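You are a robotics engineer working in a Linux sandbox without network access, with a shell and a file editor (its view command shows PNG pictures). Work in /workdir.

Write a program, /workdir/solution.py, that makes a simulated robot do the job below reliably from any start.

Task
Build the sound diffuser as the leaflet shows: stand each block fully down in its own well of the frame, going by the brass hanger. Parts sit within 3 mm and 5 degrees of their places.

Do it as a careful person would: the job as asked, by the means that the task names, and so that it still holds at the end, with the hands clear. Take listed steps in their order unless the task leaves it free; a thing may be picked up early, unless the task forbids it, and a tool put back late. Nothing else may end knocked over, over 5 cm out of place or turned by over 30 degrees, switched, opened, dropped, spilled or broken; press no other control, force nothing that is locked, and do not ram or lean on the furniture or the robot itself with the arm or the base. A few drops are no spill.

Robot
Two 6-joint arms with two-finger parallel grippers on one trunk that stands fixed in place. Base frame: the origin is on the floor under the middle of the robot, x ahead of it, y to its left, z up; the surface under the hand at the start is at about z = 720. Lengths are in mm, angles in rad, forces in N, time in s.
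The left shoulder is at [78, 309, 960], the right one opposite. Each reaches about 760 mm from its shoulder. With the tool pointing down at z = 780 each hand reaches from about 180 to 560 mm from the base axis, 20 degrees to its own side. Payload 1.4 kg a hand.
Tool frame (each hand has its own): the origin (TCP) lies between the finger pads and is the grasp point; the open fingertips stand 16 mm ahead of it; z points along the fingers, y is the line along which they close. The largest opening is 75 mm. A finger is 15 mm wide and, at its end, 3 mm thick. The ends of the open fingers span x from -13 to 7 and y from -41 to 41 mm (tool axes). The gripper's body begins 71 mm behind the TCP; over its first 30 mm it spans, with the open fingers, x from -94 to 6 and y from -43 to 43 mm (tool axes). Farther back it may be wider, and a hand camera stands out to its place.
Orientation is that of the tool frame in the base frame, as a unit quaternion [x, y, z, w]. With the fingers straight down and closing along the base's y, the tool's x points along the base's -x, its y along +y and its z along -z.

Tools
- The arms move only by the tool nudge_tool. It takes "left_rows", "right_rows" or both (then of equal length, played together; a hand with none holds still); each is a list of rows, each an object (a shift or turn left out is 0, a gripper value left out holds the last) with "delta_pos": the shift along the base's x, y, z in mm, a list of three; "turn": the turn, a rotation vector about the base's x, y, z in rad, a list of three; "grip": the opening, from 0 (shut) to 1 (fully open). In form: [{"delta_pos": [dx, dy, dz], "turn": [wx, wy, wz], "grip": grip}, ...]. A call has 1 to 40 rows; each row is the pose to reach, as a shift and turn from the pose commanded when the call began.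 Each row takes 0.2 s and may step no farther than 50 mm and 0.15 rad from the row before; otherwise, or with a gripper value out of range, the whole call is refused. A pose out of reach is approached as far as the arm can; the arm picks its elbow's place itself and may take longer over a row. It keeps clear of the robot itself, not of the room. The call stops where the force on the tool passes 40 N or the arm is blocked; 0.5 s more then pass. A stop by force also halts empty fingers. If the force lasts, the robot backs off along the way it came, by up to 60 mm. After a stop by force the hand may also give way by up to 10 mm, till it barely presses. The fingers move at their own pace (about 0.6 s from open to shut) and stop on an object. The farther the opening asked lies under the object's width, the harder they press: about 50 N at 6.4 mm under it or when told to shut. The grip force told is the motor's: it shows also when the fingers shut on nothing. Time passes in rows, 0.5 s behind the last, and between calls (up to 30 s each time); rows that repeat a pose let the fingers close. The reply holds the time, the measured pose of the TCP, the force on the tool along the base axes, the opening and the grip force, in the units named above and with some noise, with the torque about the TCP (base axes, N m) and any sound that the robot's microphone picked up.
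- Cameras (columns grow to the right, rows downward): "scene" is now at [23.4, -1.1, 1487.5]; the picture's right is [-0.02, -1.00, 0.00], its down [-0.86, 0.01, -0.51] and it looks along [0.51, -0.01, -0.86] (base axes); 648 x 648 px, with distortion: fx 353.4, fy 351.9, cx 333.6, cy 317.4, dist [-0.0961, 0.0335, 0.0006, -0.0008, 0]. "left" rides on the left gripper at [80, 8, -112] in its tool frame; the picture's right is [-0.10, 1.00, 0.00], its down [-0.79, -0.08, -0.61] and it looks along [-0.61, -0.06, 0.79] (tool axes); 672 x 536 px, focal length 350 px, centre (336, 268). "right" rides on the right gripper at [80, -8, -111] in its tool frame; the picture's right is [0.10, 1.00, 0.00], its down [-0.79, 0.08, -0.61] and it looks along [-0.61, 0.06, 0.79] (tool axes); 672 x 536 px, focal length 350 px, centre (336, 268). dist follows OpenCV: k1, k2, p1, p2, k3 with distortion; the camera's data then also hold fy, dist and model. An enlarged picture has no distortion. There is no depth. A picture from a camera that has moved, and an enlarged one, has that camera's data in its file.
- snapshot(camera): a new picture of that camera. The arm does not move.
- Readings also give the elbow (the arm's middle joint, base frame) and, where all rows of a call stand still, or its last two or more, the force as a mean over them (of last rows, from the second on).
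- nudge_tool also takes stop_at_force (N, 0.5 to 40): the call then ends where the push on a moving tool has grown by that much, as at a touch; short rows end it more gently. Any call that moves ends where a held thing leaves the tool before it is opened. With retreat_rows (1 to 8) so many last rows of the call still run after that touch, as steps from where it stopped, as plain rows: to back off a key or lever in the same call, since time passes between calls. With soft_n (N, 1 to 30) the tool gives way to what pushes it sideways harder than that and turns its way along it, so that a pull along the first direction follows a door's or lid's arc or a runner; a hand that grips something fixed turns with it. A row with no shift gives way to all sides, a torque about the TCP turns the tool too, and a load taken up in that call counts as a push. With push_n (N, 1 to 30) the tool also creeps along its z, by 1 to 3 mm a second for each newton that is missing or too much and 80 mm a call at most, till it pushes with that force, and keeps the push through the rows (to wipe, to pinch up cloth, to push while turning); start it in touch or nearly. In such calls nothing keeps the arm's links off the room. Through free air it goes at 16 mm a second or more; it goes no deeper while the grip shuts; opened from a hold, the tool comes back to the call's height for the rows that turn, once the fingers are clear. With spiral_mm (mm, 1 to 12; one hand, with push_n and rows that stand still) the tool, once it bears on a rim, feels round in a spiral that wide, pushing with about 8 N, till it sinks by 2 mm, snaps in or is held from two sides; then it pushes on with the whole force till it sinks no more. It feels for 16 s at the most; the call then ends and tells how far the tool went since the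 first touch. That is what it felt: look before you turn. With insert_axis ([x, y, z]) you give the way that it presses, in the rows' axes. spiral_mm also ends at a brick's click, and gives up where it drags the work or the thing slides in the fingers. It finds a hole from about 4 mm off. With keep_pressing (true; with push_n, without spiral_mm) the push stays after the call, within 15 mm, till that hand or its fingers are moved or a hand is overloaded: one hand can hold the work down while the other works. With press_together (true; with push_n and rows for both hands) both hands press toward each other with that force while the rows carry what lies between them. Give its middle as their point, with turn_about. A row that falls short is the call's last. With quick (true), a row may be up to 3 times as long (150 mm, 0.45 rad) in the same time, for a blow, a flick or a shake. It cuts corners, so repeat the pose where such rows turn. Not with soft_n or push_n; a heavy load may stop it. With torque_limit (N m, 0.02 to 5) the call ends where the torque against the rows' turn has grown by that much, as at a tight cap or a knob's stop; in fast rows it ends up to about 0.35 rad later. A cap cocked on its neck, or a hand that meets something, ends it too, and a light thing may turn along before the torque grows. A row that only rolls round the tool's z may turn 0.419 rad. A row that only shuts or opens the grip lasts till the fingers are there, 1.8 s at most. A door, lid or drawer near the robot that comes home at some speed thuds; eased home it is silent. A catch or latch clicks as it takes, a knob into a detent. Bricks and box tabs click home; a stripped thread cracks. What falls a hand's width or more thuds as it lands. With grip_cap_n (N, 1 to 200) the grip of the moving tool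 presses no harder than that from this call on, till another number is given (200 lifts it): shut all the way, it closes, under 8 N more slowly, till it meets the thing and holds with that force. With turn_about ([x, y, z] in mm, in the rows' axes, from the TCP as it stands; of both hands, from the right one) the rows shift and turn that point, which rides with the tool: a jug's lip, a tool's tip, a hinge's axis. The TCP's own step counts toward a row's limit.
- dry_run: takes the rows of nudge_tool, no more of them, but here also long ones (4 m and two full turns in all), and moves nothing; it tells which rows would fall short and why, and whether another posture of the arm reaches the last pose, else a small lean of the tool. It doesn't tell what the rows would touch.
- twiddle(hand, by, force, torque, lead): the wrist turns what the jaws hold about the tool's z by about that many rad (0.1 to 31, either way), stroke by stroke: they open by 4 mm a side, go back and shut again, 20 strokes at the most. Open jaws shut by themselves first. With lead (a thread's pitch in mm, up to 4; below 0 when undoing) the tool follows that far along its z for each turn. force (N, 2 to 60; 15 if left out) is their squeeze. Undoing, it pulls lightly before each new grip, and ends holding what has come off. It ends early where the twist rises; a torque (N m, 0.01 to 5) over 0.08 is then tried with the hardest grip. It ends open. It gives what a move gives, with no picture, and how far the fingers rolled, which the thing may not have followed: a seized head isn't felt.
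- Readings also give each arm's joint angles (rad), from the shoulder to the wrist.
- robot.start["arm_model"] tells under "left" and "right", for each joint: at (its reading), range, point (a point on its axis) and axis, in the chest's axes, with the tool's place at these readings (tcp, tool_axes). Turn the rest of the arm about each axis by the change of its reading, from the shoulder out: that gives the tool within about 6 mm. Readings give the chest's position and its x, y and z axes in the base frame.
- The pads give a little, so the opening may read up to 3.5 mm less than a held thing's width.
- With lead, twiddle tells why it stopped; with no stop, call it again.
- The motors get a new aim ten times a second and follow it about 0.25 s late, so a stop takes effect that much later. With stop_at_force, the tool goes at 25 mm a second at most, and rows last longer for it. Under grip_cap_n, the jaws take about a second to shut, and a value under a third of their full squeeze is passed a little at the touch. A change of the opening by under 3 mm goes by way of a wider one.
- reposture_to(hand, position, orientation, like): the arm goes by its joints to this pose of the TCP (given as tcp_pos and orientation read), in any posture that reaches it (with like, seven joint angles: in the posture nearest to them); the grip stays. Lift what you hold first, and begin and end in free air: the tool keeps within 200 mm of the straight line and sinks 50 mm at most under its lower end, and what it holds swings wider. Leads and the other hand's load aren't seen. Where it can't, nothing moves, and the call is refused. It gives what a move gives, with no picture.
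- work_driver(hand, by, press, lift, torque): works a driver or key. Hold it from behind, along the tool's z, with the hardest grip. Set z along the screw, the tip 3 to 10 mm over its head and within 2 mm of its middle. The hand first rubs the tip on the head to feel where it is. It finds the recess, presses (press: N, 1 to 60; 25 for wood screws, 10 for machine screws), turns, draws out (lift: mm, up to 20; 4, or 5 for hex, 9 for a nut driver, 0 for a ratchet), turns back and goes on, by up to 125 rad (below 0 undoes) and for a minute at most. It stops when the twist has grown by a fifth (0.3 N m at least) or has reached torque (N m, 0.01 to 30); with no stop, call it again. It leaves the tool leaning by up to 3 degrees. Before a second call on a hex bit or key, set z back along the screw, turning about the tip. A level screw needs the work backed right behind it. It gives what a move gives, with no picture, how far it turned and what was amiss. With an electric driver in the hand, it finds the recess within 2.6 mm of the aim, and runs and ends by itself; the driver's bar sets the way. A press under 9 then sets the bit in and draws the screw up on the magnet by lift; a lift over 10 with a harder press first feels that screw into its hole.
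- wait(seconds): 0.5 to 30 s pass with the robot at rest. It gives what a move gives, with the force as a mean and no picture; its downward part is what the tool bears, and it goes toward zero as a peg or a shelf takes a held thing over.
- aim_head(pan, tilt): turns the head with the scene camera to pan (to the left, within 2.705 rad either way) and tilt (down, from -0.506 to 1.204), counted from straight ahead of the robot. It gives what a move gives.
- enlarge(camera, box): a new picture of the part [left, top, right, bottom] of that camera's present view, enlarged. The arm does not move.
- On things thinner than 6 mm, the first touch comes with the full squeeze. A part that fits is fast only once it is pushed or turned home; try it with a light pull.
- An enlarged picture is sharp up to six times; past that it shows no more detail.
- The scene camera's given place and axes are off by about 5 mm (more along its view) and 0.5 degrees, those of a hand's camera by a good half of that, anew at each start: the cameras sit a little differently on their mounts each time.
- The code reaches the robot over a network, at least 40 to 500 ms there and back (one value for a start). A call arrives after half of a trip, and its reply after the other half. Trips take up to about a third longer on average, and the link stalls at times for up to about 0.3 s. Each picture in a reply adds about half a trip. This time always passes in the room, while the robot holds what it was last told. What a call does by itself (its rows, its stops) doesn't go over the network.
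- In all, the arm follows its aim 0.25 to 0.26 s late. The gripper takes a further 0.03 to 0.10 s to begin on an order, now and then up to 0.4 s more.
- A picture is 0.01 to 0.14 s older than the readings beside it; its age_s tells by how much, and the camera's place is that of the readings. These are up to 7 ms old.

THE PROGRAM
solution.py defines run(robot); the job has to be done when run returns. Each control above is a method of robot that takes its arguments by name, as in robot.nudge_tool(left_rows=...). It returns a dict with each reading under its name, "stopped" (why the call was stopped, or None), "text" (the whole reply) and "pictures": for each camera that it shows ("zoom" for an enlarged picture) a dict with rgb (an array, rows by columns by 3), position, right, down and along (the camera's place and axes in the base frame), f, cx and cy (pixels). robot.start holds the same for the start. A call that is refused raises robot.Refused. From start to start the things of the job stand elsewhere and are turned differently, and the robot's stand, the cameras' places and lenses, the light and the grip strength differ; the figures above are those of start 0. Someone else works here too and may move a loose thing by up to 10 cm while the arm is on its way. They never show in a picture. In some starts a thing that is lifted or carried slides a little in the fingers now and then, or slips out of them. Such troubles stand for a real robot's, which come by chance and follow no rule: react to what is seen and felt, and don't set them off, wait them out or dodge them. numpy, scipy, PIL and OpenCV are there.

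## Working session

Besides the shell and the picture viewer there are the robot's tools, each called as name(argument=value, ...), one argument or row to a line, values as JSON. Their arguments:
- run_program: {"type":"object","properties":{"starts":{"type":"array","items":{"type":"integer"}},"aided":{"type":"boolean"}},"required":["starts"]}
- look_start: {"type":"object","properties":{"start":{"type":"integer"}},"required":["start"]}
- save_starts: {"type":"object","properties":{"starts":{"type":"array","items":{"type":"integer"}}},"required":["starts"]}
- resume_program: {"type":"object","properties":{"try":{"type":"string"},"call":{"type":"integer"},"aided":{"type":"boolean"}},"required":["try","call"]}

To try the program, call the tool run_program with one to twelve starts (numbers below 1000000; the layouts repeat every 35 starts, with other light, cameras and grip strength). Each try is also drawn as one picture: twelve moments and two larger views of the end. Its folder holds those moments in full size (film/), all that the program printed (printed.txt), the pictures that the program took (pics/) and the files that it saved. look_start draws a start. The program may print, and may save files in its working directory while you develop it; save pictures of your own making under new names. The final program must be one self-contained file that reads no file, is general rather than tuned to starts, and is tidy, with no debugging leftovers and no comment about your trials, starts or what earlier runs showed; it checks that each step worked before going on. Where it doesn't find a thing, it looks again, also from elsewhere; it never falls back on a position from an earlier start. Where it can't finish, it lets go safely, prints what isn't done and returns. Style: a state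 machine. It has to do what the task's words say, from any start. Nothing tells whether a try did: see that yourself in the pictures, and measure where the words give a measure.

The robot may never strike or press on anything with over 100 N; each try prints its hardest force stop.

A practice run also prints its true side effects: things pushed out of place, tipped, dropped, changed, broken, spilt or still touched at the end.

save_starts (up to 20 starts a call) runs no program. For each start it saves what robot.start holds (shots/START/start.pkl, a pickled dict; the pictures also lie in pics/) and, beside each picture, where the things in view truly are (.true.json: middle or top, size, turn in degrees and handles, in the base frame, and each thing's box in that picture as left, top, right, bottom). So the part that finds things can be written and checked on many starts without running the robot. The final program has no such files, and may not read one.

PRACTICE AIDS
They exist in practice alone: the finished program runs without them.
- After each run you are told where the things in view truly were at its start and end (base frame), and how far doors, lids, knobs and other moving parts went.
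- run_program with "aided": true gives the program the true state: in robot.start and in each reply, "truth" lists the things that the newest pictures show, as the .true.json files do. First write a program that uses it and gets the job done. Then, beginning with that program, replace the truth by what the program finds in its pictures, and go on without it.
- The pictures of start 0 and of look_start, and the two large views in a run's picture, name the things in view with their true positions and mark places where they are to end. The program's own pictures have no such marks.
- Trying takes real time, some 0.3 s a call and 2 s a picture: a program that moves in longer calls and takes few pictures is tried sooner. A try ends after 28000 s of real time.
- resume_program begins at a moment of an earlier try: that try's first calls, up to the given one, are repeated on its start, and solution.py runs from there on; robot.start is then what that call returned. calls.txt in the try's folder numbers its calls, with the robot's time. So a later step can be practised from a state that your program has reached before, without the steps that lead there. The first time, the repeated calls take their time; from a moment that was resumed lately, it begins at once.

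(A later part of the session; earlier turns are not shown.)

```bash
cd /workdir; ls; wc -l src/* dev/*; cat src/a_base.py src/b_things.py src/c_vision.py
```

```text
dev
pics
runs
shots
solution.py
src
start0
   105 src/a_base.py
   169 src/b_things.py
   301 src/c_vision.py
   157 src/d_robot.py
   253 src/e_scene.py
   252 src/f_arm.py
   244 src/g_plan.py
   388 src/z_job.py
   323 dev/armfit.pkl
     1 dev/both.sh
     9 dev/build.py
    27 dev/col0.py
    41 dev/debug.py
    21 dev/grip.py
    16 dev/kin0.py
    45 dev/lib0.py
    37 dev/mounts.pkl
    21 dev/reach.py
     7 dev/sh.py
   299 dev/steps.pkl
    43 dev/t1.py
    12 dev/t10.py
    31 dev/t11.py
    12 dev/t2.py
    19 dev/t3.py
    14 dev/t4.py
     9 dev/t5.py
    42 dev/t6.py
    16 dev/t7.py
    13 dev/t8.py
     7 dev/t9.py
    29 dev/util.py
     8 dev/v1.py
    12 dev/v2.py
    14 dev/v3.py
    15 dev/x0.py
    32 dev/x1.py
    38 dev/x2.py
  3082 total
"""Builds the sound diffuser: stands nine blocks in the wells of the frame as the leaflet shows.

The head camera finds the frame, its hanger, the blocks and the leaflet's plan. The arms' readings are too
rough for the wells, so every grasp and every insertion is steered by fitting box models of the things to
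the hand camera's pictures. A state machine (Job, at the end) runs the steps and checks each of them.

Lengths are in mm and angles in rad. A pose is a 4 x 4 matrix; a twist is (shift, turn) about the origin.
"""
import enum
import itertools

import cv2
import numpy as np
from scipy.optimize import linear_sum_assignment
from scipy.spatial.transform import Rotation

DEG = np.pi / 180
X, Y, Z = np.eye(3)

TABLE_Z = 720.0
TRAY_FLOOR = 5.0
TRAY_RIM = 12.0
BLOCK_WIDTH = 45.0
BLOCK_CHAMFER = 2.0
BLOCK_HEIGHT = {"brown": 40.0, "yellow": 60.0, "blue": 80.0, "red": 100.0}  # in the order of the leaflet's steps
BLOCK_COUNT = {"brown": 2, "yellow": 3, "blue": 2, "red": 2}
FRAME_WIDTH = 165.0
FRAME_HEIGHT = 36.0
WELL_PITCH = 50.4
WELL_WIDTH = 46.4
WELL_DEPTH = 18.0
WELLS = list(itertools.product((-1, 0, 1), repeat=2))


# ---------------------------------------------------------------- geometry

def pose(rotation=np.eye(3), position=(0, 0, 0)):
    matrix = np.eye(4)
    matrix[:3, :3] = rotation
    matrix[:3, 3] = position
    return matrix


def turned(vector):
    return Rotation.from_rotvec(vector).as_matrix()


def turn_of(rotation):
    return Rotation.from_matrix(rotation).as_rotvec()


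def inverse(matrix):
    return pose(matrix[:3, :3].T, -matrix[:3, :3].T @ matrix[:3, 3])


def shifted(matrix, shift):
    return pose(matrix[:3, :3], matrix[:3, 3] + shift)


def to_world(matrix, points):
    return points @ matrix[:3, :3].T + matrix[:3, 3]


def at_each(matrices, points):
    """The points as placed by each of several poses."""
    return points @ np.swapaxes(matrices[:, :3, :3], 1, 2) + matrices[:, None, :3, 3]


def to_local(matrix, points):
    return (points - matrix[:3, 3]) @ matrix[:3, :3]


def length(vectors):
    return np.linalg.norm(vectors, axis=-1)


def unit(vectors):
    return vectors / (length(vectors)[..., None] + 1e-12)


def difference(start, end):
    """The shift and the turn that lead from one pose to another."""
    return end[:3, 3] - start[:3, 3], turn_of(end[:3, :3] @ start[:3, :3].T)


def twists(centre, shifts=(), turns=()):
    """Twists, as columns, for the given shifts and for the given turns about centre."""
    columns = [np.r_[shift, 0, 0, 0] for shift in shifts] + [np.r_[np.cross(centre, turn), turn] for turn in turns]
    return np.array(columns, float).T


def motions(rows, centre):
    """The rigid motions for small twists (one a row), exact in their turn about centre."""
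    result = np.tile(np.eye(4), (len(rows), 1, 1))
    result[:, :3, :3] = turned(rows[:, 3:])
    result[:, :3, 3] = rows[:, :3] + np.cross(rows[:, 3:], centre) + centre - result[:, :3, :3] @ centre
    return result


def grid(*axes):
    return np.array(list(itertools.product(*axes)), float)


def spaced(low, high, step):
    return np.linspace(low, high, max(2, int(round((high - low) / step)) + 1))


# ---------------------------------------------------------------- models of the things

CONTOUR, CREASE, RIM, FACE = range(4)
QUARTER_TURNS = [pose(turned(quarter * 90 * DEG * Z)) for quarter in range(4)]
FLAT_STANCES = [[turned(yaw * DEG * Z) for yaw in range(0, 90, 10)],
                [turned(yaw * DEG * Z) @ turned(90 * DEG * Y) for yaw in range(0, 180, 10)]]
TILTED_STANCES = Rotation.random(400, random_state=0).as_matrix()
# Points of the hanger around its hole, in the frame's axes.
HANGER = np.array([(-FRAME_WIDTH / 2 - 13 + x, y, 2 - FRAME_HEIGHT / 2)
                   for x, y in grid(spaced(-12, 9, 3), spaced(-12, 12, 3)) if 6 < np.hypot(x, y) < 13])


class Outline:
    """Sample points of a thing as one camera sees it, each with its kind and its outward direction."""

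    def __init__(self, points, outward, kinds):
        self.points, self.outward, self.kinds = points, outward, kinds

    def __len__(self):
        return len(self.kinds)

    def __getitem__(self, which):
        return Outline(self.points[which], self.outward[which], self.kinds[which])

    def __add__(self, other):
        return Outline(np.r_[self.points, other.points], np.r_[self.outward, other.outward],
                       np.r_[self.kinds, other.kinds])


class Box:
    """A solid box, as an obstacle and as something that hides other things."""

    def __init__(self, place, size):
        self.pose = place
        self.half = np.array(size, float) / 2

    @property
    def centre(self):
        return self.pose[:3, 3]

    def corners(self):
        return to_world(self.pose, grid((-1, 1), (-1, 1), (-1, 1)) * self.half)

    def surface(self, step):
        points = grid(*(spaced(-half, half, step) for half in self.half))
        return to_world(self.pose, points[np.isclose(np.abs(points), self.half).any(axis=1)])

    def top(self):
        return self.centre[2] + np.abs(self.pose[2, :3]) @ self.half

    def bottom(self):
        return 2 * self.centre[2] - self.top()

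    def distance(self, points):
        """Signed distance of the points from the box."""
        beyond = np.abs(to_local(self.pose, points)) - self.half
        return length(np.maximum(beyond, 0)) + np.minimum(beyond.max(axis=-1), 0)

    def hides(self, eye, points, margin=0.0):
        origin = to_local(self.pose, eye)
        rays = to_local(self.pose, points) - origin + 1e-9
        first, second = (-self.half - margin - origin) / rays, (self.half + margin - origin) / rays
        entry, leave = np.minimum(first, second).max(axis=1), np.maximum(first, second).min(axis=1)
        return (entry < leave) & (entry < 1) & (leave > 0)


WORK_AREA = Box(pose(position=(470, 0, TABLE_Z)), (620, 1400, 400))


class Thing(Box):
    """A box of one colour whose edges can be matched to pictures."""

    def __init__(self, colour, place, size, chamfer, step):
        super().__init__(place, size)
        self.colour, self.chamfer = colour, chamfer
        axes, edges, faces = np.eye(3), [], []
        for along, a, b in ((0, 1, 2), (1, 2, 0), (2, 0, 1)):
            for sign_a, sign_b, at in grid((-1, 1), (-1, 1), spaced(4 - self.half[along], self.half[along] - 4, step)):
                first, second = sign_a * axes[a], sign_b * axes[b]
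                edges.append(((first + second) * (self.half - chamfer) + at * axes[along], first, second))
            inner = [spaced(7 - self.half[k], self.half[k] - 7, 3.5 * step) for k in (a, b)]
            for sign, u, v in grid((-1, 1), *inner):
                faces.append((sign * axes[along] * self.half + u * axes[a] + v * axes[b], sign * axes[along]))
        self.edges, self.faces = np.swapaxes(edges, 0, 1), np.swapaxes(faces, 0, 1)

    def local_outline(self, eye):
        core, first, second = self.edges
        view = unit(eye - core - self.chamfer * (first + second))
        facing = np.array([(view * first).sum(axis=1), (view * second).sum(axis=1)])
        outward = unit(np.cross(np.cross(first, second), view))
        outward *= np.where((outward * (first + second)).sum(axis=1) < 0, -1, 1)[:, None]
        contour = (facing[0] > 0) != (facing[1] > 0)
        outer = np.where(((outward * (first - second)).sum(axis=1) > 0)[:, None], first, second)
        points = core + self.chamfer * np.where(contour[:, None], outer, (first + second) / 2)
        edges = Outline(points, outward, np.where(contour, CONTOUR, CREASE))[contour | (facing.min(axis=0) > 0.12)]
        points, normals = self.faces
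        faces = Outline(points, normals, np.full(len(points), FACE))
        return edges + faces[(unit(eye - points) * normals).sum(axis=1) > 0.25]

    def outline(self, eye):
        local = self.local_outline(to_local(self.pose, eye))
        return Outline(to_world(self.pose, local.points), local.outward @ self.pose[:3, :3].T, local.kinds)

    def freedom(self, shift, turn, lift=0.0, tilt=0.0):
        """How far the thing may be off its pose: along the table, about the vertical, in height, in tilt."""
        return twists(self.centre, (shift * X, shift * Y, lift * Z), (tilt * X, tilt * Y, turn * Z))


class Block(Thing):
    """A block; its z runs along its height. well is the well that it stands in, if any."""

    def __init__(self, colour, place):
        super().__init__(colour, place, (BLOCK_WIDTH, BLOCK_WIDTH, BLOCK_HEIGHT[colour]), BLOCK_CHAMFER, 4.0)
        self.well, self.held = None, False

    def tilt(self):
        return np.arccos(min(1.0, abs(self.pose[2, 2])))

    def foot(self):
        """The middle of its lower end."""
        return self.centre - np.sign(self.pose[2, 2]) * self.half[2] * self.pose[:3, 2]

    def is_flat(self):
        return np.abs(self.pose[2, :3]).max() > np.cos(2 * DEG)

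    def leeway(self):
        """How far the block may be off its pose, as it stands."""
        if self.well:
            return self.freedom(0.5, 0.8 * DEG, 2.0, 0.5 * DEG)
        if self.is_flat() and self.bottom() < TABLE_Z + 10:
            return self.freedom(2.0, 2 * DEG, 2.0)
        return self.freedom(5.0, 5 * DEG, 7.0, 5 * DEG)


class Frame(Thing):
    """The frame; once the hanger is known, its x points away from the hanger."""

    def __init__(self, place):
        super().__init__("wood", place, (FRAME_WIDTH, FRAME_WIDTH, FRAME_HEIGHT), 0.6, 6.0)
        rims = []
        for well, inward, at in itertools.product(WELLS, (X, Y, -X, -Y), spaced(-18, 18, 6)):
            middle = np.array([*well, 0]) * WELL_PITCH + self.half[2] * Z
            rims.append((middle - inward * WELL_WIDTH / 2 + at * np.cross(Z, inward), inward))
        self.rims = np.swapaxes(rims, 0, 1)

    def local_outline(self, eye):
        points, inward = self.rims
        outward = unit(np.cross(np.cross(Z, inward), eye - points))
        outward *= np.sign((outward * inward).sum(axis=1))[:, None]
        box = super().local_outline(eye)
        above_shadow = box.points[:, 2] > 8 - self.half[2]
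        return box[above_shadow] + Outline(points, outward, np.full(len(points), RIM))

    def mouth(self, well):
        """The pose of the middle of a well's opening."""
        return self.pose @ pose(position=np.array([*well, 0]) * WELL_PITCH + self.half[2] * Z)

    def seat(self, well, colour):
        """The pose of a block that stands fully down in a well."""
        return self.mouth(well) @ pose(position=(BLOCK_HEIGHT[colour] / 2 - WELL_DEPTH) * Z)

    def well_of(self, block):
        """The well that a block's lower end is in, if any."""
        foot = to_local(self.pose, block.foot())
        well = tuple(int(index) for index in np.round(foot[:2] / WELL_PITCH))
        inside = np.abs(foot[:2] - WELL_PITCH * np.array(well)).max() < 3.5 and foot[2] < self.half[2] - 4
        return well if inside and well in WELLS and block.tilt() < 10 * DEG else None


# ---------------------------------------------------------------- pictures

# Each material's colours from lit to shaded, as (log red/green, log blue/green) against the grey table.
HUES = {
    "brown": ((0.21, -0.09), (0.44, -0.38)),
    "yellow": ((0.21, -0.64), (0.36, -1.80)),
    "blue": ((-0.20, 0.27), (-0.55, 0.46)),
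    "red": ((0.55, -0.04), (1.05, -0.38)),
    "wood": ((0.08, -0.14), (0.26, -0.46)),
    "cloth": ((0.51, -0.58), (0.75, -1.05)),
    "grey": ((0.00, 0.00), (0.02, 0.11)),
}


def blurred(image, sigma):
    return cv2.GaussianBlur(image, (0, 0), sigma)


def sample(image, pixels):
    """Interpolated values of an image at an array of (column, row)."""
    if not pixels.size:
        return np.zeros(pixels.shape[:-1] + image.shape[2:], np.float32)
    flat = pixels.reshape(len(pixels), -1, 2).astype(np.float32)
    values = cv2.remap(image, flat, None, cv2.INTER_LINEAR, borderMode=cv2.BORDER_CONSTANT)
    return values.reshape(pixels.shape[:-1] + image.shape[2:])


class Picture:
    """An undistorted picture with its camera's pose and each pixel's share in every material."""

    def __init__(self, data, cast=None):
        self.rgb = blurred(np.asarray(data["rgb"], np.float32), 0.6)
        self.pose = camera_pose(data)
        self.focal = float(data["f"])
        self.middle = np.array([data["cx"], data["cy"]]) - 0.5
        self.size = np.array(self.rgb.shape[1::-1])
        self.clear = data.get("clear", np.ones(self.rgb.shape[:2], np.float32))  # 0 where the room isn't seen
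        logs = np.log(blurred(self.rgb, 0.7) + 3)
        self.chroma = logs[..., ::2] - logs[..., 1:2]
        self.cast = self.find_cast() if cast is None else cast
        self.chroma -= self.cast
        self.shares = self.classify()
        self.smoothed = {}

    @property
    def centre(self):
        return self.pose[:3, 3]

    def find_cast(self):
        """The colour of the most common nearly grey surface, which is the table."""
        usable = self.chroma[(self.rgb[..., 1] > 55) & (self.rgb.max(axis=2) < 240)][::7]
        cast = np.array([0.05, -0.12], np.float32)
        for radius in (0.25, 0.15, 0.1, 0.07, 0.07):
            near = usable[length(usable - cast) < radius]
            if len(near):
                cast = np.median(near, axis=0)
        return cast

    def classify(self):
        misfit = np.array([hue_misfit(self.chroma, name) for name in HUES])
        weights = np.exp((misfit.min(axis=0) - misfit) / 0.025)
        return dict(zip(HUES, weights / weights.sum(axis=0)))

    def project(self, points):
        local = to_local(self.pose, points)
        return local[..., :2] / np.maximum(local[..., 2:], 1.0) * self.focal + self.middle

    def on_plane(self, pixels, height):
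        """The points at a height that the pixels show."""
        flat = (np.asarray(pixels, float) - self.middle) / self.focal
        rays = np.concatenate([flat, np.ones_like(flat[..., :1])], axis=-1) @ self.pose[:3, :3].T
        return self.centre + rays * (height - self.centre[2]) / rays[..., 2:]

    def scale(self, points):
        """Pixels to the millimetre at the points."""
        return self.focal / np.maximum(to_local(self.pose, points)[..., 2], 30.0)

    def margin(self, points):
        """How many pixels inside the picture's border the points lie."""
        pixels = self.project(points)
        inside = np.minimum(pixels, self.size - 1 - pixels).min(axis=-1)
        return np.where(to_local(self.pose, points)[..., 2] > 30, inside, -np.inf)

    def normals(self, outline):
        along = np.cross(outline.outward, unit(outline.points - self.centre))
        pixels = self.project(outline.points)
        normals = unit(self.project(outline.points + along) - pixels)[:, ::-1] * (1, -1)
        return normals * np.sign(((self.project(outline.points + outline.outward) - pixels) * normals).sum(1))[:, None]

    def cover(self, hulls, grow=0):
        """The mask of the pixels that some convex shapes cover, each given by its corners."""
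        mask = np.zeros(self.clear.shape, np.uint8)
        for corners in hulls:
            corners = corners[to_local(self.pose, corners)[:, 2] > 10]
            if len(corners) > 2:
                cv2.fillConvexPoly(mask, cv2.convexHull(self.project(corners).round().astype(np.int32)), 1)
        return cv2.dilate(mask, disc(grow)) > 0

    def block_out(self, hulls, grow):
        self.clear[self.cover(hulls, grow)] = 0
        self.smoothed = {}

    def inside_outside(self, colour, sigma):
        """Blurred maps of where a colour is seen, and of where something else is seen."""
        if (colour, sigma) not in self.smoothed:
            share = self.shares[colour]
            self.smoothed[colour, sigma] = blurred(share * self.clear, sigma), blurred((1 - share) * self.clear, sigma)
        return self.smoothed[colour, sigma]


def camera_pose(data):
    axes = Rotation.from_matrix(np.array([data["right"], data["down"], data["along"]]).T)
    return pose(axes.as_matrix(), data["position"])


def hue_misfit(chroma, name):
    start, end = np.array(HUES[name], np.float32)
    offset, span = chroma - start, end - start
    offset = offset - np.clip(offset @ span / (span @ span), 0, 1)[..., None] * span
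    return np.hypot(offset[..., 0], offset[..., 1])


def disc(radius):
    return cv2.getStructuringElement(cv2.MORPH_ELLIPSE, (2 * int(radius) + 1,) * 2)


# ---------------------------------------------------------------- matching models to pictures

def unhidden(picture, thing, things):
    """The part of a thing's outline that none of the other things hides."""
    outline = thing.outline(picture.centre)
    for other in things:
        if other is not thing:
            outline = outline[~other.hides(picture.centre, outline.points, 0.6)]
    return outline


def in_view(picture, thing, things):
    """The part of a thing's outline that the picture can show."""
    outline = unhidden(picture, thing, things)
    outline = outline[picture.margin(outline.points) > 5]
    if len(outline):
        outline = outline[sample(picture.clear, picture.project(outline.points)) > 0.99]
    return outline


def match(picture, colour, outline, moves, sigma):
    """For each rigid move of an outline, how many of its points agree with the picture's colours."""
    inside, outside = picture.inside_outside(colour, sigma)
    pixels = picture.project(at_each(moves, outline.points))
    normals = picture.normals(outline)
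    total = np.zeros(len(moves))
    for kind in np.unique(outline.kinds):
        at, step = pixels[:, outline.kinds == kind], normals[outline.kinds == kind]
        if kind == CONTOUR:
            step = step * (1.0 + 1.2 * sigma)
            total += (sample(inside, at - step) * sample(outside, at + step)).sum(axis=1)
        elif kind == FACE:
            total += 0.6 * (sample(inside, at) - 0.5 * sample(outside, at)).sum(axis=1)
        elif sigma <= 2:
            drop = (sample(picture.rgb, at - 1.5 * step) - sample(picture.rgb, at + 1.5 * step)).sum(axis=2)
            strength = np.clip((drop if kind == RIM else np.abs(drop)) / 50, -0.5, 1)
            total += 0.6 * (strength * sample(inside, at)).sum(axis=1)
    return total


def find_edges(picture, colour, outline, reach):
    """Looks across each point of an outline for its edge: gives the offsets in pixels and the strengths."""
    step = 0.5
    pixels, normals = picture.project(outline.points), picture.normals(outline)
    offsets = np.arange(-reach - 3, reach + 3 + step, step)
    line = pixels[:, None] + offsets[:, None] * normals[:, None]
    side = (normals[:, ::-1] * (1.2, -1.2))[:, None]
    rgb = (sample(picture.rgb, line - side) + sample(picture.rgb, line) + sample(picture.rgb, line + side)) / 3
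    share, clear = sample(picture.shares[colour], line), sample(picture.clear, line)
    drop = np.roll(rgb, 2, axis=1) - np.roll(rgb, -2, axis=1)
    kinds = outline.kinds[:, None]
    slope = np.where(kinds == RIM, np.maximum(drop.sum(axis=2), 0) / 3 ** 0.5, length(drop))
    before, after = np.roll(share, 5, axis=1), np.roll(share, -5, axis=1)
    fitting = np.select([kinds == CONTOUR, kinds == CREASE],
                        [before * (1 - 0.7 * after), before * after], np.maximum(np.roll(share, 3, axis=1), after))
    peak = (slope >= np.roll(slope, 1, axis=1)) & (slope > np.roll(slope, -1, axis=1)) & (np.abs(offsets) <= reach)
    strength = peak * fitting * (clear > 0.99) * slope ** 2 / (slope ** 2 + np.where(kinds == RIM, 20, 10) ** 2)
    best = (strength * slope ** 0.25 * np.exp(-0.5 * (offsets / reach) ** 2)).argmax(axis=1)
    rows = np.arange(len(best))
    low, top, high = (slope[rows, best + k] for k in (-1, 0, 1))
    fine = np.clip(0.5 * (high - low) / np.maximum(2 * top - low - high, 1e-6), -1, 1)
    return offsets[best] + step * fine, strength[rows, best]


def agreement(pictures, thing, things):
    """The share of a thing's visible points that the pictures bear out, and the number of those points."""
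    edges, faces = [], []
    for picture in pictures:
        outline = in_view(picture, thing, things)
        edge, face = outline[outline.kinds != FACE], outline[outline.kinds == FACE]
        if len(edge):
            allowed = 1.0 + np.where(edge.kinds == CREASE, 1.4, 0.5) * picture.scale(edge.points)
            offsets, strength = find_edges(picture, thing.colour, edge, max(3, round(allowed.max())))
            edges.extend((strength > 0.12) & (np.abs(offsets) < allowed))
        if len(face):
            faces.extend(sample(picture.shares[thing.colour], picture.project(face.points)) > 0.3)
    if not edges:
        return 0.0, 0
    return np.mean(edges) * (np.sum(faces) + 2) / (len(faces) + 2), len(edges)


class Fit:
    """Adjusts the poses of things and cameras until the things' edges lie on those in the pictures.

    freedoms lists pairs of bodies (things or pictures) and twists: each twist moves those bodies together
    and is one standard deviation of what is believed beforehand.
    """

    def __init__(self, pictures, things, freedoms):
        self.pictures, self.things = pictures, things
        count = sum(columns.shape[1] for _, columns in freedoms)
        self.basis = {body: np.zeros((6, count)) for body in (*pictures, *things)}
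        first = 0
        for bodies, columns in freedoms:
            for body in bodies:
                self.basis[body][:, first:first + columns.shape[1]] = columns
            first += columns.shape[1]
        self.start = {body: body.pose for body in self.basis}
        self.state = np.zeros(count)
        self.covariance = np.eye(count)

    def set(self, state):
        self.state = state
        for body, start in self.start.items():
            body.pose = motions((self.basis[body] @ state)[None], start[:3, 3])[0] @ start

    def reset(self):
        self.set(np.zeros_like(self.state))

    def search(self, picture, things, widen=1.0):
        """Finds the rough alignment of some things with one picture, by a shrinking random search."""
        random = np.random.default_rng(0)
        parts, spread = [], []
        for thing in things:
            outline = unhidden(picture, thing, self.things)
            outline = outline[picture.margin(outline.points) > -40][::2]
            if len(outline) > 3:
                basis = self.basis[thing] - self.basis[picture]
                parts.append((thing, outline, basis))
                spread.extend(length(self.jacobian(picture, outline) @ basis))
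        if not parts:
            return
        reach = widen * np.median(spread)
        steps = widen * random.normal(size=(1500, len(self.state)))
        steps[0] = 0
        for share in (0.4, 0.3, 0.2, 0.14, 0.1, 0.07, 0.04, 0.02):
            sigma = int(np.clip(round(share * reach), 2, 12))
            scores = -0.25 * (((self.state + steps) / widen) ** 2).sum(axis=1)
            for thing, outline, basis in parts:
                scores += match(picture, thing.colour, outline, motions(steps @ basis.T, picture.centre), sigma)
            best = steps[np.argsort(-scores)[:25]]
            first, second = best[random.integers(len(best), size=(2, 400))]
            noise = 0.7 * share * widen * random.normal(size=first.shape)
            steps = np.r_[best, first + random.uniform(-0.3, 0.7, (400, 1)) * (second - first) + noise]
        self.set(self.state + best[0])

    @staticmethod
    def jacobian(picture, outline):
        """Pixels across the edge for each part of a twist."""
        local, normals = to_local(picture.pose, outline.points), picture.normals(outline)
        rows = np.c_[normals, -(normals * local[:, :2]).sum(axis=1) / local[:, 2]] * picture.focal / local[:, 2:]
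        rows = rows @ picture.pose[:3, :3].T
        return np.c_[rows, np.cross(outline.points, rows)]

    def refine(self, reaches=(6, 4, 3, 2), things=None):
        """Least squares on the edges found within a shrinking reach, in pixels."""
        for reach in reaches:
            found = []
            for picture, thing in itertools.product(self.pictures, things or self.things):
                outline = in_view(picture, thing, self.things)
                outline = outline[outline.kinds != FACE]
                if len(outline):
                    offsets, strength = find_edges(picture, thing.colour, outline, reach)
                    noise = 0.5 + np.where(outline.kinds == CREASE, 1.2, 0.12) * picture.scale(outline.points)
                    rows = self.jacobian(picture, outline) @ (self.basis[thing] - self.basis[picture])
                    found.append((rows, offsets, noise, strength * (strength > 0.1)))
            if not found:
                return
            rows, offsets, noise, strength = (np.concatenate(part) for part in zip(*found))
            step = np.zeros(len(self.state))
            for slack in (0.6, 0.4, 0.25, 0.15, 0.15):
                outlying = (offsets - rows @ step) / (noise + slack * reach)
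                weights = strength / (2 * noise) ** 2 / (1 + outlying ** 2) ** 2
                information = rows.T @ (rows * weights[:, None]) + np.eye(len(step))
                step = np.linalg.solve(information, rows.T @ (weights * offsets) - self.state)
            self.covariance = np.linalg.inv(information)
            self.set(self.state + step)

    def doubt(self, body, reference, point):
        """Standard deviations of a point of one body, and of its turn, as against another body."""
        basis = self.basis[body] - self.basis[reference]
        basis = np.r_[basis[:3] + np.cross(basis[3:].T, point).T, basis[3:]]
        return np.sqrt(np.diag(basis @ self.covariance @ basis.T))
```

```bash
cd /workdir; cat src/d_robot.py src/e_scene.py
```

```text
# ---------------------------------------------------------------- model of the robot

SIDE = {"left": 1, "right": -1}
FULL_OPENING = 75.0
UPPER_ARM, FOREARM, FOREARM_BEND, WRIST_LINK = 264.0, 252.2, 0.2402, 74.0
SHOULDER_OFFSET = 20.0
WRIST_IN_TOOL = np.array([-44.0, 0.0, -166.3])
# A finger from its tip to its root, in tool axes: z, x of its back edge, thickness.
FINGER = np.array([(16, -4, 2.4), (12, -9, 3.0), (2, -16.8, 4.9), (-12, -28.3, 7.4), (-17, -33, 8.9),
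                   (-37, -56, 17.4), (-45, -76, 21), (-50, -96, 23), (-64, -96, 24)])
FINGER_FRONT = 6.4
TOOL_DOWN = np.diag([-1.0, 1.0, -1.0])


def finger_section(z):
    """The x of a finger's back edge and its thickness at z."""
    return (np.interp(-z, -FINGER[:, 0], FINGER[:, k]) for k in (1, 2))


def tool_axes(heading, lean):
    """The tool pointing down, leant forward about its closing line, with forward at the heading."""
    return turned(heading * Z) @ turned(-lean * Y) @ TOOL_DOWN


def between(start, end, shares):
    """Tool poses on the straight way between two; the heading never passes through backward."""
    shares = np.asarray(shares)[:, None]
    first, last = Rotation.from_matrix([start[:3, :3] @ TOOL_DOWN, end[:3, :3] @ TOOL_DOWN]).as_euler("ZYX")
    poses = np.tile(np.eye(4), (len(shares), 1, 1))
    poses[:, :3, :3] = Rotation.from_euler("ZYX", first + shares * (last - first)).as_matrix() @ TOOL_DOWN
    poses[:, :3, 3] = start[:3, 3] + shares * (end - start)[:3, 3]
    return poses


class Gripper:
    """The shape of a hand, in its tool frame."""

    def __init__(self, side):
        self.parts = [Box(pose(position=centre), size) for centre, size in (
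            ((-45, 0, -75), (102, 92, 26)), ((-54, 0, -140), (80, 60, 110)),
            ((30, 5 * side, -122), (100, 16, 10)), ((87, 8 * side, -122), (30, 24, 30)))]
        finger = []
        for z in np.r_[16:-20:-4, -20:-65:-7]:
            back, thickness = finger_section(z)
            finger += [(x, y, z) for x in spaced(back, FINGER_FRONT, 6 if z > -20 else 12) for y in (0, thickness)]
        self.finger = np.array(finger)
        self.body = np.concatenate([part.surface(18) for part in self.parts])

    def fingers(self, opening):
        finger = self.finger + opening / 2 * Y
        return np.r_[finger, finger * (1, -1, 1)]

    def points(self, opening):
        return np.r_[self.fingers(opening), self.body]

    def hulls(self, opening, camera=True):
        hulls = [part.corners() for part in self.parts[:None if camera else 2]]
        for sign, rows in itertools.product((-1, 1), (FINGER[:5], FINGER[4:6], FINGER[5:])):
            hulls.append(np.array([(x, sign * (opening / 2 + y), z) for z, back, thickness in rows
                                   for x in (back, FINGER_FRONT) for y in (0, thickness)]))
        return hulls


class Fingertips:
    """The open fingers' silhouette in their own camera."""

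    colour = "dark"

    def __init__(self, opening):
        self.pose = np.eye(4)
        z = np.arange(13.0, -26.0, -1.0)
        back, thickness = finger_section(z)
        outer = np.c_[np.full_like(z, FINGER_FRONT), opening / 2 + thickness, z]
        inner = np.c_[back, np.full_like(z, opening / 2), z][z > -8]
        end = np.array([(FINGER_FRONT - 1, opening / 2 + y, FINGER[0, 0]) for y in (0.9, 1.2, 1.5)])
        points = np.r_[outer, inner, end]
        outward = np.repeat([Y, -Y, X], [len(outer), len(inner), len(end)], axis=0)
        along = np.concatenate([np.gradient(part, axis=0) for part in (outer, inner, end)])
        self.points, self.outward, self.along = (np.r_[a, a * (1, -1, 1)] for a in (points, outward, along))

    def outline(self, eye):
        outward = unit(np.cross(self.along, eye - self.points))
        outward *= np.sign((outward * self.outward).sum(axis=1))[:, None]
        return Outline(self.points, outward, np.full(len(outward), CONTOUR))


def corner_angle(first, second, opposite):
    """A triangle's angle between two of its sides."""
    return np.arccos(np.clip((first ** 2 + second ** 2 - opposite ** 2) / (2 * first * second), -1, 1))


class Linkage:
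    """An arm's kinematics: a turret, three parallel joints, a swivel and a roll."""

    def __init__(self, hand, start):
        model = start["arm_model"][hand]
        self.side = SIDE[hand]
        self.base = np.array(start["chest position"]) + (*model["point"][0][:2], 0)
        self.limits = np.delete(model["range"], 2, axis=0)

    def angles(self, tool):
        """The joint angles for a tool pose, or for each of several."""
        x, y, z = np.moveaxis(tool[..., :3, :3] @ WRIST_IN_TOOL + tool[..., :3, 3] - self.base, -1, 0)
        azimuth = np.arctan2(y, x)
        # The tool's axes seen from above: their real parts point outward, their imaginary parts across.
        flat = (tool[..., 0, :3] + 1j * tool[..., 1, :3]) * np.exp(-1j * azimuth)[..., None]
        pitch, swivel = np.arctan2(-tool[..., 2, 2], flat[..., 2].real), np.arcsin(np.clip(flat[..., 2].imag, -1, 1))
        roll = np.arctan2(flat[..., 0].imag, flat[..., 1].imag)
        out, up = np.hypot(x, y) - SHOULDER_OFFSET - WRIST_LINK * np.cos(pitch), z + WRIST_LINK * np.sin(pitch)
        lift = np.arctan2(out, up) - corner_angle(UPPER_ARM, np.hypot(out, up), FOREARM)
        bend = np.pi + FOREARM_BEND - corner_angle(UPPER_ARM, FOREARM, np.hypot(out, up))
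        return np.stack([-self.side * azimuth, lift, bend, pitch - lift - bend + np.pi / 2,
                         np.pi / 2 + self.side * swivel, -self.side * roll], axis=-1)

    def room(self, tool):
        """The least angle that a joint has left at a tool pose; a straight elbow counts as an end."""
        angles = self.angles(tool)
        to_ends = np.minimum(angles - self.limits[:, 0], self.limits[:, 1] - angles).min(axis=-1)
        return np.minimum(to_ends, 0.35 * (angles[..., 2] - FOREARM_BEND) - 0.03)

    def solve(self, tool):
        """The joint angles for a tool pose, with a point and the axis of each joint."""
        angles = self.angles(tool)
        out, across, _ = turned(-self.side * angles[0] * Z).T
        wrist_link = turned(angles[1:4].sum() * across) @ Z
        shoulder, wrist = self.base + SHOULDER_OFFSET * out, to_world(tool, WRIST_IN_TOOL)
        points = [self.base, shoulder, shoulder + UPPER_ARM * turned(angles[1] * across) @ Z,
                  wrist - WRIST_LINK * wrist_link, wrist, wrist]
        axes = [-self.side * Z, across, across, across, self.side * np.cross(wrist_link, across), -self.side * tool[:3, 2]]
        return angles, np.array(points), np.array(axes)

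    def jacobian(self, tool):
        """The twist of the tool for each joint, as columns."""
        _, points, axes = self.solve(tool)
        return np.c_[np.cross(points, axes), axes].T


def find_mount(picture, mount, opening):
    """Corrects a hand camera's pose in its tool frame by where it sees the fingers; None if it cannot tell."""
    tips = Fingertips(opening)
    picture.pose = mount
    light = picture.rgb.mean(axis=2)
    top = int(picture.project(tips.points)[:, 1].min())
    backdrop = np.median(light[max(top - 80, 0):max(top - 20, 10)])
    best = None, 0.75
    for level in (0.55, 0.7, 0.85):
        picture.pose, picture.smoothed = mount, {}
        picture.shares["dark"] = np.clip(0.5 + 6 * (level - light / backdrop), 0, 1)
        fit = Fit([picture], [tips], [([picture], twists(picture.centre, (mount[:3, :3] * (4, 4, 6)).T))])
        fit.search(picture, [tips])
        fit.refine()
        share = agreement([picture], tips, [tips])[0]
        if share > best[1]:
            best = picture.pose, share
    return best[0]


# ---------------------------------------------------------------- finding the things

def joined(tiles, focal):
    """One picture's data from several enlarged parts of the same view."""
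    maps = []
    for tile in tiles:
        scale = focal / tile["f"]
        maps.append(np.c_[scale * np.eye(2), scale * (0.5 - np.array([tile["cx"], tile["cy"]]))])
    low = np.min([warp[:, 2] for warp in maps], axis=0)
    high = np.max([warp @ (*tile["rgb"].shape[1::-1], 1) for warp, tile in zip(maps, tiles)], axis=0)
    total = 0
    for warp, tile in zip(maps, tiles):
        weight = np.outer(*(np.bartlett(count) for count in tile["rgb"].shape[:2]))[..., None]
        layers = np.dstack([tile["rgb"] * weight, weight]).astype(np.float32)
        total += cv2.warpAffine(layers, warp - np.outer(low, Z), tuple((high - low).astype(int)))
    return dict(tiles[0], rgb=total[..., :3] / (total[..., 3:] + 1e-9), f=focal, cx=0.5 - low[0], cy=0.5 - low[1],
                clear=cv2.erode((total[..., 3] > 0).astype(np.float32), disc(2)))


def blobs(mask, closing, opening):
    """The outer contours of a mask, once gaps and thin parts of the given radii are gone."""
    mask = cv2.morphologyEx(mask.astype(np.uint8), cv2.MORPH_CLOSE, disc(closing))
    mask = cv2.morphologyEx(mask, cv2.MORPH_OPEN, disc(opening))
    return cv2.findContours(mask, cv2.RETR_EXTERNAL, cv2.CHAIN_APPROX_NONE)[0]


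def quadrangle(contour):
    """The corners of the four straight sides that best follow a contour."""
    points = contour[:, 0].astype(np.float32)
    rough = cv2.boxPoints(cv2.minAreaRect(points))
    sides = length(points[:, None] - (rough + np.roll(rough, 1, axis=0)) / 2).argmin(axis=1)
    if np.bincount(sides, minlength=4).min() < 5:
        return rough
    lines = [cv2.fitLine(points[sides == side], cv2.DIST_WELSCH, 1.5, 0.01, 0.01).ravel() for side in range(4)]
    lines = np.array([(dy, -dx, dx * y - dy * x) for dx, dy, x, y in lines])
    corners = np.cross(lines, np.roll(lines, 1, axis=0))
    return corners[:, :2] / corners[:, 2:] if np.abs(corners[:, 2]).min() > 0.5 else rough


def read_plan(picture):
    """The colour for each well, from the leaflet's view from above; None if the picture doesn't show that."""
    colours = [colour for colour, count in BLOCK_COUNT.items() for _ in range(count)]
    paper = cv2.morphologyEx(blurred(picture.rgb, 1.5), cv2.MORPH_CLOSE, np.ones((161, 161), np.uint8))
    inked = (picture.rgb < 0.7 * paper).any(axis=2)
    cells = np.array(WELLS)[:, None] * WELL_PITCH + grid(*[spaced(-10, 10, 5)] * 2)
    corners = np.float32([(1, 1), (-1, 1), (-1, -1), (1, -1)]) * FRAME_WIDTH / 2
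    best = None, 0.18
    for contour in blobs(inked, 0, 12):
        quad = cv2.convexHull(quadrangle(contour), clockwise=True)
        if len(quad) != 4 or not np.isclose(cv2.contourArea(contour), cv2.contourArea(quad), rtol=0.15):
            continue
        maps = [cv2.getPerspectiveTransform(np.roll(corners, turn, axis=0), quad) for turn in range(4)]
        tabs = [-sample(picture.chroma[..., 1], cv2.perspectiveTransform(HANGER[None, :, :2], warp)).mean()
                for warp in maps]
        chroma = sample(picture.chroma, cv2.perspectiveTransform(cells, maps[int(np.argmax(tabs))]))
        misfit = np.array([hue_misfit(chroma, colour).mean(axis=1) for colour in colours]).T
        rows, columns = linear_sum_assignment(misfit)
        worst = (misfit[rows, columns] / 2 + length(chroma.std(axis=1))).max()
        if worst < best[1] and max(tabs) > 0.2 + sorted(tabs)[-2]:
            best = {well: colours[column] for well, column in zip(WELLS, columns)}, worst
    return best[0]


def sweep(picture, thing, things, places, radius, step):
    """Slides a thing around each of some poses; gives the pose that suits the picture best for each, best first."""
    shifts = grid(spaced(-radius, radius, step), spaced(-radius, radius, step), [0])
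    moves = np.array([pose(position=shift) for shift in shifts])
    found = []
    for thing.pose in places:
        outline = unhidden(picture, thing, things)
        if len(outline) > 10:
            sigma = max(2, int(0.5 * step * picture.scale(thing.centre)))
            scores = match(picture, thing.colour, outline, moves, sigma) / (len(outline) + 30)
            found.append((scores.max(), moves[scores.argmax()] @ thing.pose))
    return [place for _, place in sorted(found, key=lambda entry: -entry[0])]


class Scene:
    """What is known of the frame and the blocks."""

    def __init__(self):
        self.frame = None
        self.blocks = []

    @property
    def things(self):
        return [self.frame] * (self.frame is not None) + self.blocks

    @property
    def seated(self):
        return [block for block in self.blocks if block.well]

    @property
    def loose(self):
        return [block for block in self.blocks if not block.well and not block.held]

    def block_in(self, well):
        return next((block for block in self.blocks if block.well == well), None)

    def missing(self):
        return [colour for colour, count in BLOCK_COUNT.items()
                if sum(block.colour == colour for block in self.blocks) < count]

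    def freedom_of(self, thing, scale=1.0):
        """How far a thing may be off its pose; the frame carries the blocks that stand in it."""
        if thing is self.frame:
            return [thing, *self.seated], scale * thing.freedom(1.2, 0.7 * DEG)
        return [thing], scale * thing.leeway()

    def height_in_well(self, block):
        """How far a block is from being fully down."""
        return block.foot()[2] - self.frame.top() + WELL_DEPTH

    def move_frame(self, place):
        move = place @ inverse(self.frame.pose)
        for thing in (self.frame, *self.seated):
            thing.pose = move @ thing.pose

    def fit_frame(self, picture):
        """Settles the frame on the nearest edges and tells how well it suits them."""
        fit = Fit([picture], self.things, [self.freedom_of(self.frame, 4)])
        fit.search(picture, [self.frame, *self.seated])
        fit.refine(things=[self.frame])
        share, count = agreement([picture], self.frame, self.things)
        return share * count / (count + 10)

    def find_frame(self, picture):
        """Finds the frame where it was, or else anywhere; its turn is kept as near as may be to the old one."""
        known = self.frame and self.frame.pose
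        if self.frame and self.fit_frame(picture) > 0.55:
            return True
        probe = Frame(pose(position=(TABLE_Z + FRAME_HEIGHT / 2) * Z))
        before = probe.pose if known is None else known
        self.frame = self.frame or Frame(before)
        wood = picture.shares["wood"] * picture.clear
        detail = blurred(np.abs(cv2.Laplacian(picture.rgb[..., 1], -1)) * cv2.erode(wood, disc(3)), 40)
        best = before, 0.4
        for _ in range(5):
            pixel = cv2.minMaxLoc(detail)[3]
            cv2.circle(detail, pixel, 110, 0, -1)
            middle = picture.on_plane(pixel, before[2, 3])
            places = [pose(turned(yaw * DEG * Z) @ before[:3, :3], middle) for yaw in range(-45, 45, 5)]
            for place in sweep(picture, probe, [], places, 60, 3)[:2]:
                self.move_frame(place)
                share = self.fit_frame(picture)
                if share > best[1]:
                    best = self.frame.pose, share
            if best[1] > 0.7:
                break
        self.move_frame(best[0])
        if best[0] is before and known is None:
            self.frame = None
        return best[0] is not before

    def hanger_signs(self, picture):
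        """For each side of the frame, how much of a hanger's place is in view and how much of that is brass."""
        brass = picture.shares["yellow"] + picture.shares["wood"] * (picture.rgb[..., 0] > 240)
        signs = []
        for turn in QUARTER_TURNS:
            points = to_world(self.frame.pose @ turn, HANGER)
            pixels = picture.project(points)
            seen = sample(picture.clear, pixels) > 0.99
            for thing in self.things:
                seen &= ~thing.hides(picture.centre, points, 2)
            signs.append((seen.mean(), sample(brass, pixels)[seen].sum() / (seen.sum() + 3)))
        return np.array(signs)

    def find_blocks(self, picture):
        """Keeps the blocks that the picture bears out or cannot show, and looks for the others."""
        unseen = []
        for block in sorted(self.seated + self.loose, key=lambda block: length(block.centre - picture.centre)):
            fit = Fit([picture], self.things, [self.freedom_of(block)])
            fit.refine(things=[block])
            share, count = agreement([picture], block, self.things)
            if count < 25:
                fit.reset()
                unseen += [block] * (not block.well)
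            elif share < (0.3 if block.well else 0.6):
                note("gone", block.colour, block.well, share, count) #DBG
                self.blocks.remove(block)
        self.blocks = [block for block in self.blocks if block not in unseen]
        self.add_blocks(picture)
        for block in unseen:
            if block.colour in self.missing():
                self.blocks.append(block)

    def add_blocks(self, picture):
        for stances, enough in ((FLAT_STANCES, 0.75), (FLAT_STANCES, 0.7), (FLAT_STANCES + [TILTED_STANCES], 0.5)):
            for colour, pixel in self.unexplained(picture):
                if colour in self.missing():
                    self.add_block(picture, colour, pixel, stances, enough)

    def unexplained(self, picture):
        """The colour and the middle of each patch that could be a missing block, the nearest first."""
        scale = picture.focal / length(self.frame.centre - picture.centre)
        patches = []
        for colour in self.missing():
            known = picture.cover([block.corners() for block in self.blocks if block.colour == colour], 2)
            mask = (picture.shares[colour] * picture.clear > 0.5) & ~known
            for contour in blobs(mask, 2 * scale, 4 * scale):
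                pixel = contour[:, 0].mean(axis=0)
                point = picture.on_plane(pixel, TABLE_Z + 30)
                if WORK_AREA.distance(point) < 0 and 300 < cv2.contourArea(contour) / picture.scale(point) ** 2 < 16000:
                    patches.append((length(point - picture.centre), colour, pixel))
        return [patch[1:] for patch in sorted(patches, key=lambda patch: patch[0])]

    def add_block(self, picture, colour, pixel, stances, enough):
        """Tries a block in each stance on each support at a pixel, and keeps the best if it is good enough."""
        block = Block(colour, np.eye(4))
        things = [*self.things, block]
        floors = [TABLE_Z + TRAY_FLOOR / 2]
        if self.frame.distance(picture.on_plane(pixel, self.frame.top() + 30) - 30 * Z) < 20:
            floors += [self.frame.top() - WELL_DEPTH, self.frame.top()]
        best = None, enough
        for floor, (rank, rotations) in itertools.product(floors, enumerate(stances)):
            places = [pose(turn, picture.on_plane(pixel, floor + np.abs(turn[2]) @ block.half)) for turn in rotations]
            tilted = rotations is TILTED_STANCES
            for block.pose in sweep(picture, block, things, places, 16 if tilted else 40, 4)[:8 if tilted else 2]:
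                fit = Fit([picture], things, [([block], 2 * block.leeway())])
                if tilted:
                    fit.search(picture, [block])
                fit.refine(things=[block])
                share, count = agreement([picture], block, things)
                share = share * count / (count + 4) - 0.03 * rank ** 2 - 0.3 * self.overlaps(block)
                if share > best[1]:
                    best = block.pose, share
        if best[0] is not None:
            block.pose = best[0]
            block.well = self.frame.well_of(block)
            note("found", colour, block.centre, block.tilt() / DEG, block.well, best[1]) #DBG
            self.blocks.append(block)

    def overlaps(self, block):
        """Whether a block reaches into another thing, or floats or sinks beside the frame."""
        if self.frame.well_of(block):
            return self.block_in(self.frame.well_of(block)) is not None
        core = to_world(block.pose, grid(*[(-0.7, 0, 0.7)] * 3) * block.half)
        floats = block.bottom() > TABLE_Z + 10 and block.is_flat() and self.frame.distance(block.centre) > 52
        sunk = abs(block.bottom() - self.frame.top() + WELL_DEPTH) < 3 and block.is_flat()
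        return floats or sunk or any(thing.distance(core).min() < -2 for thing in self.things)


def bare_spots(picture):
    """Points in front of the robot around which the picture shows nothing but table."""
    light = picture.rgb[..., 1]
    grey = picture.shares["grey"] * picture.clear > 0.5
    spots = grid(spaced(280, 520, 10), spaced(-500, 500, 10), [TABLE_Z])
    pixels = picture.project(spots)
    bare = grey & (light > 0.5 * np.percentile(sample(light, pixels), 60))
    room = cv2.distanceTransform(cv2.medianBlur(bare.astype(np.uint8), 5), cv2.DIST_L2, 5)
    return spots[sample(room, pixels) > 42 * picture.scale(spots)]
```

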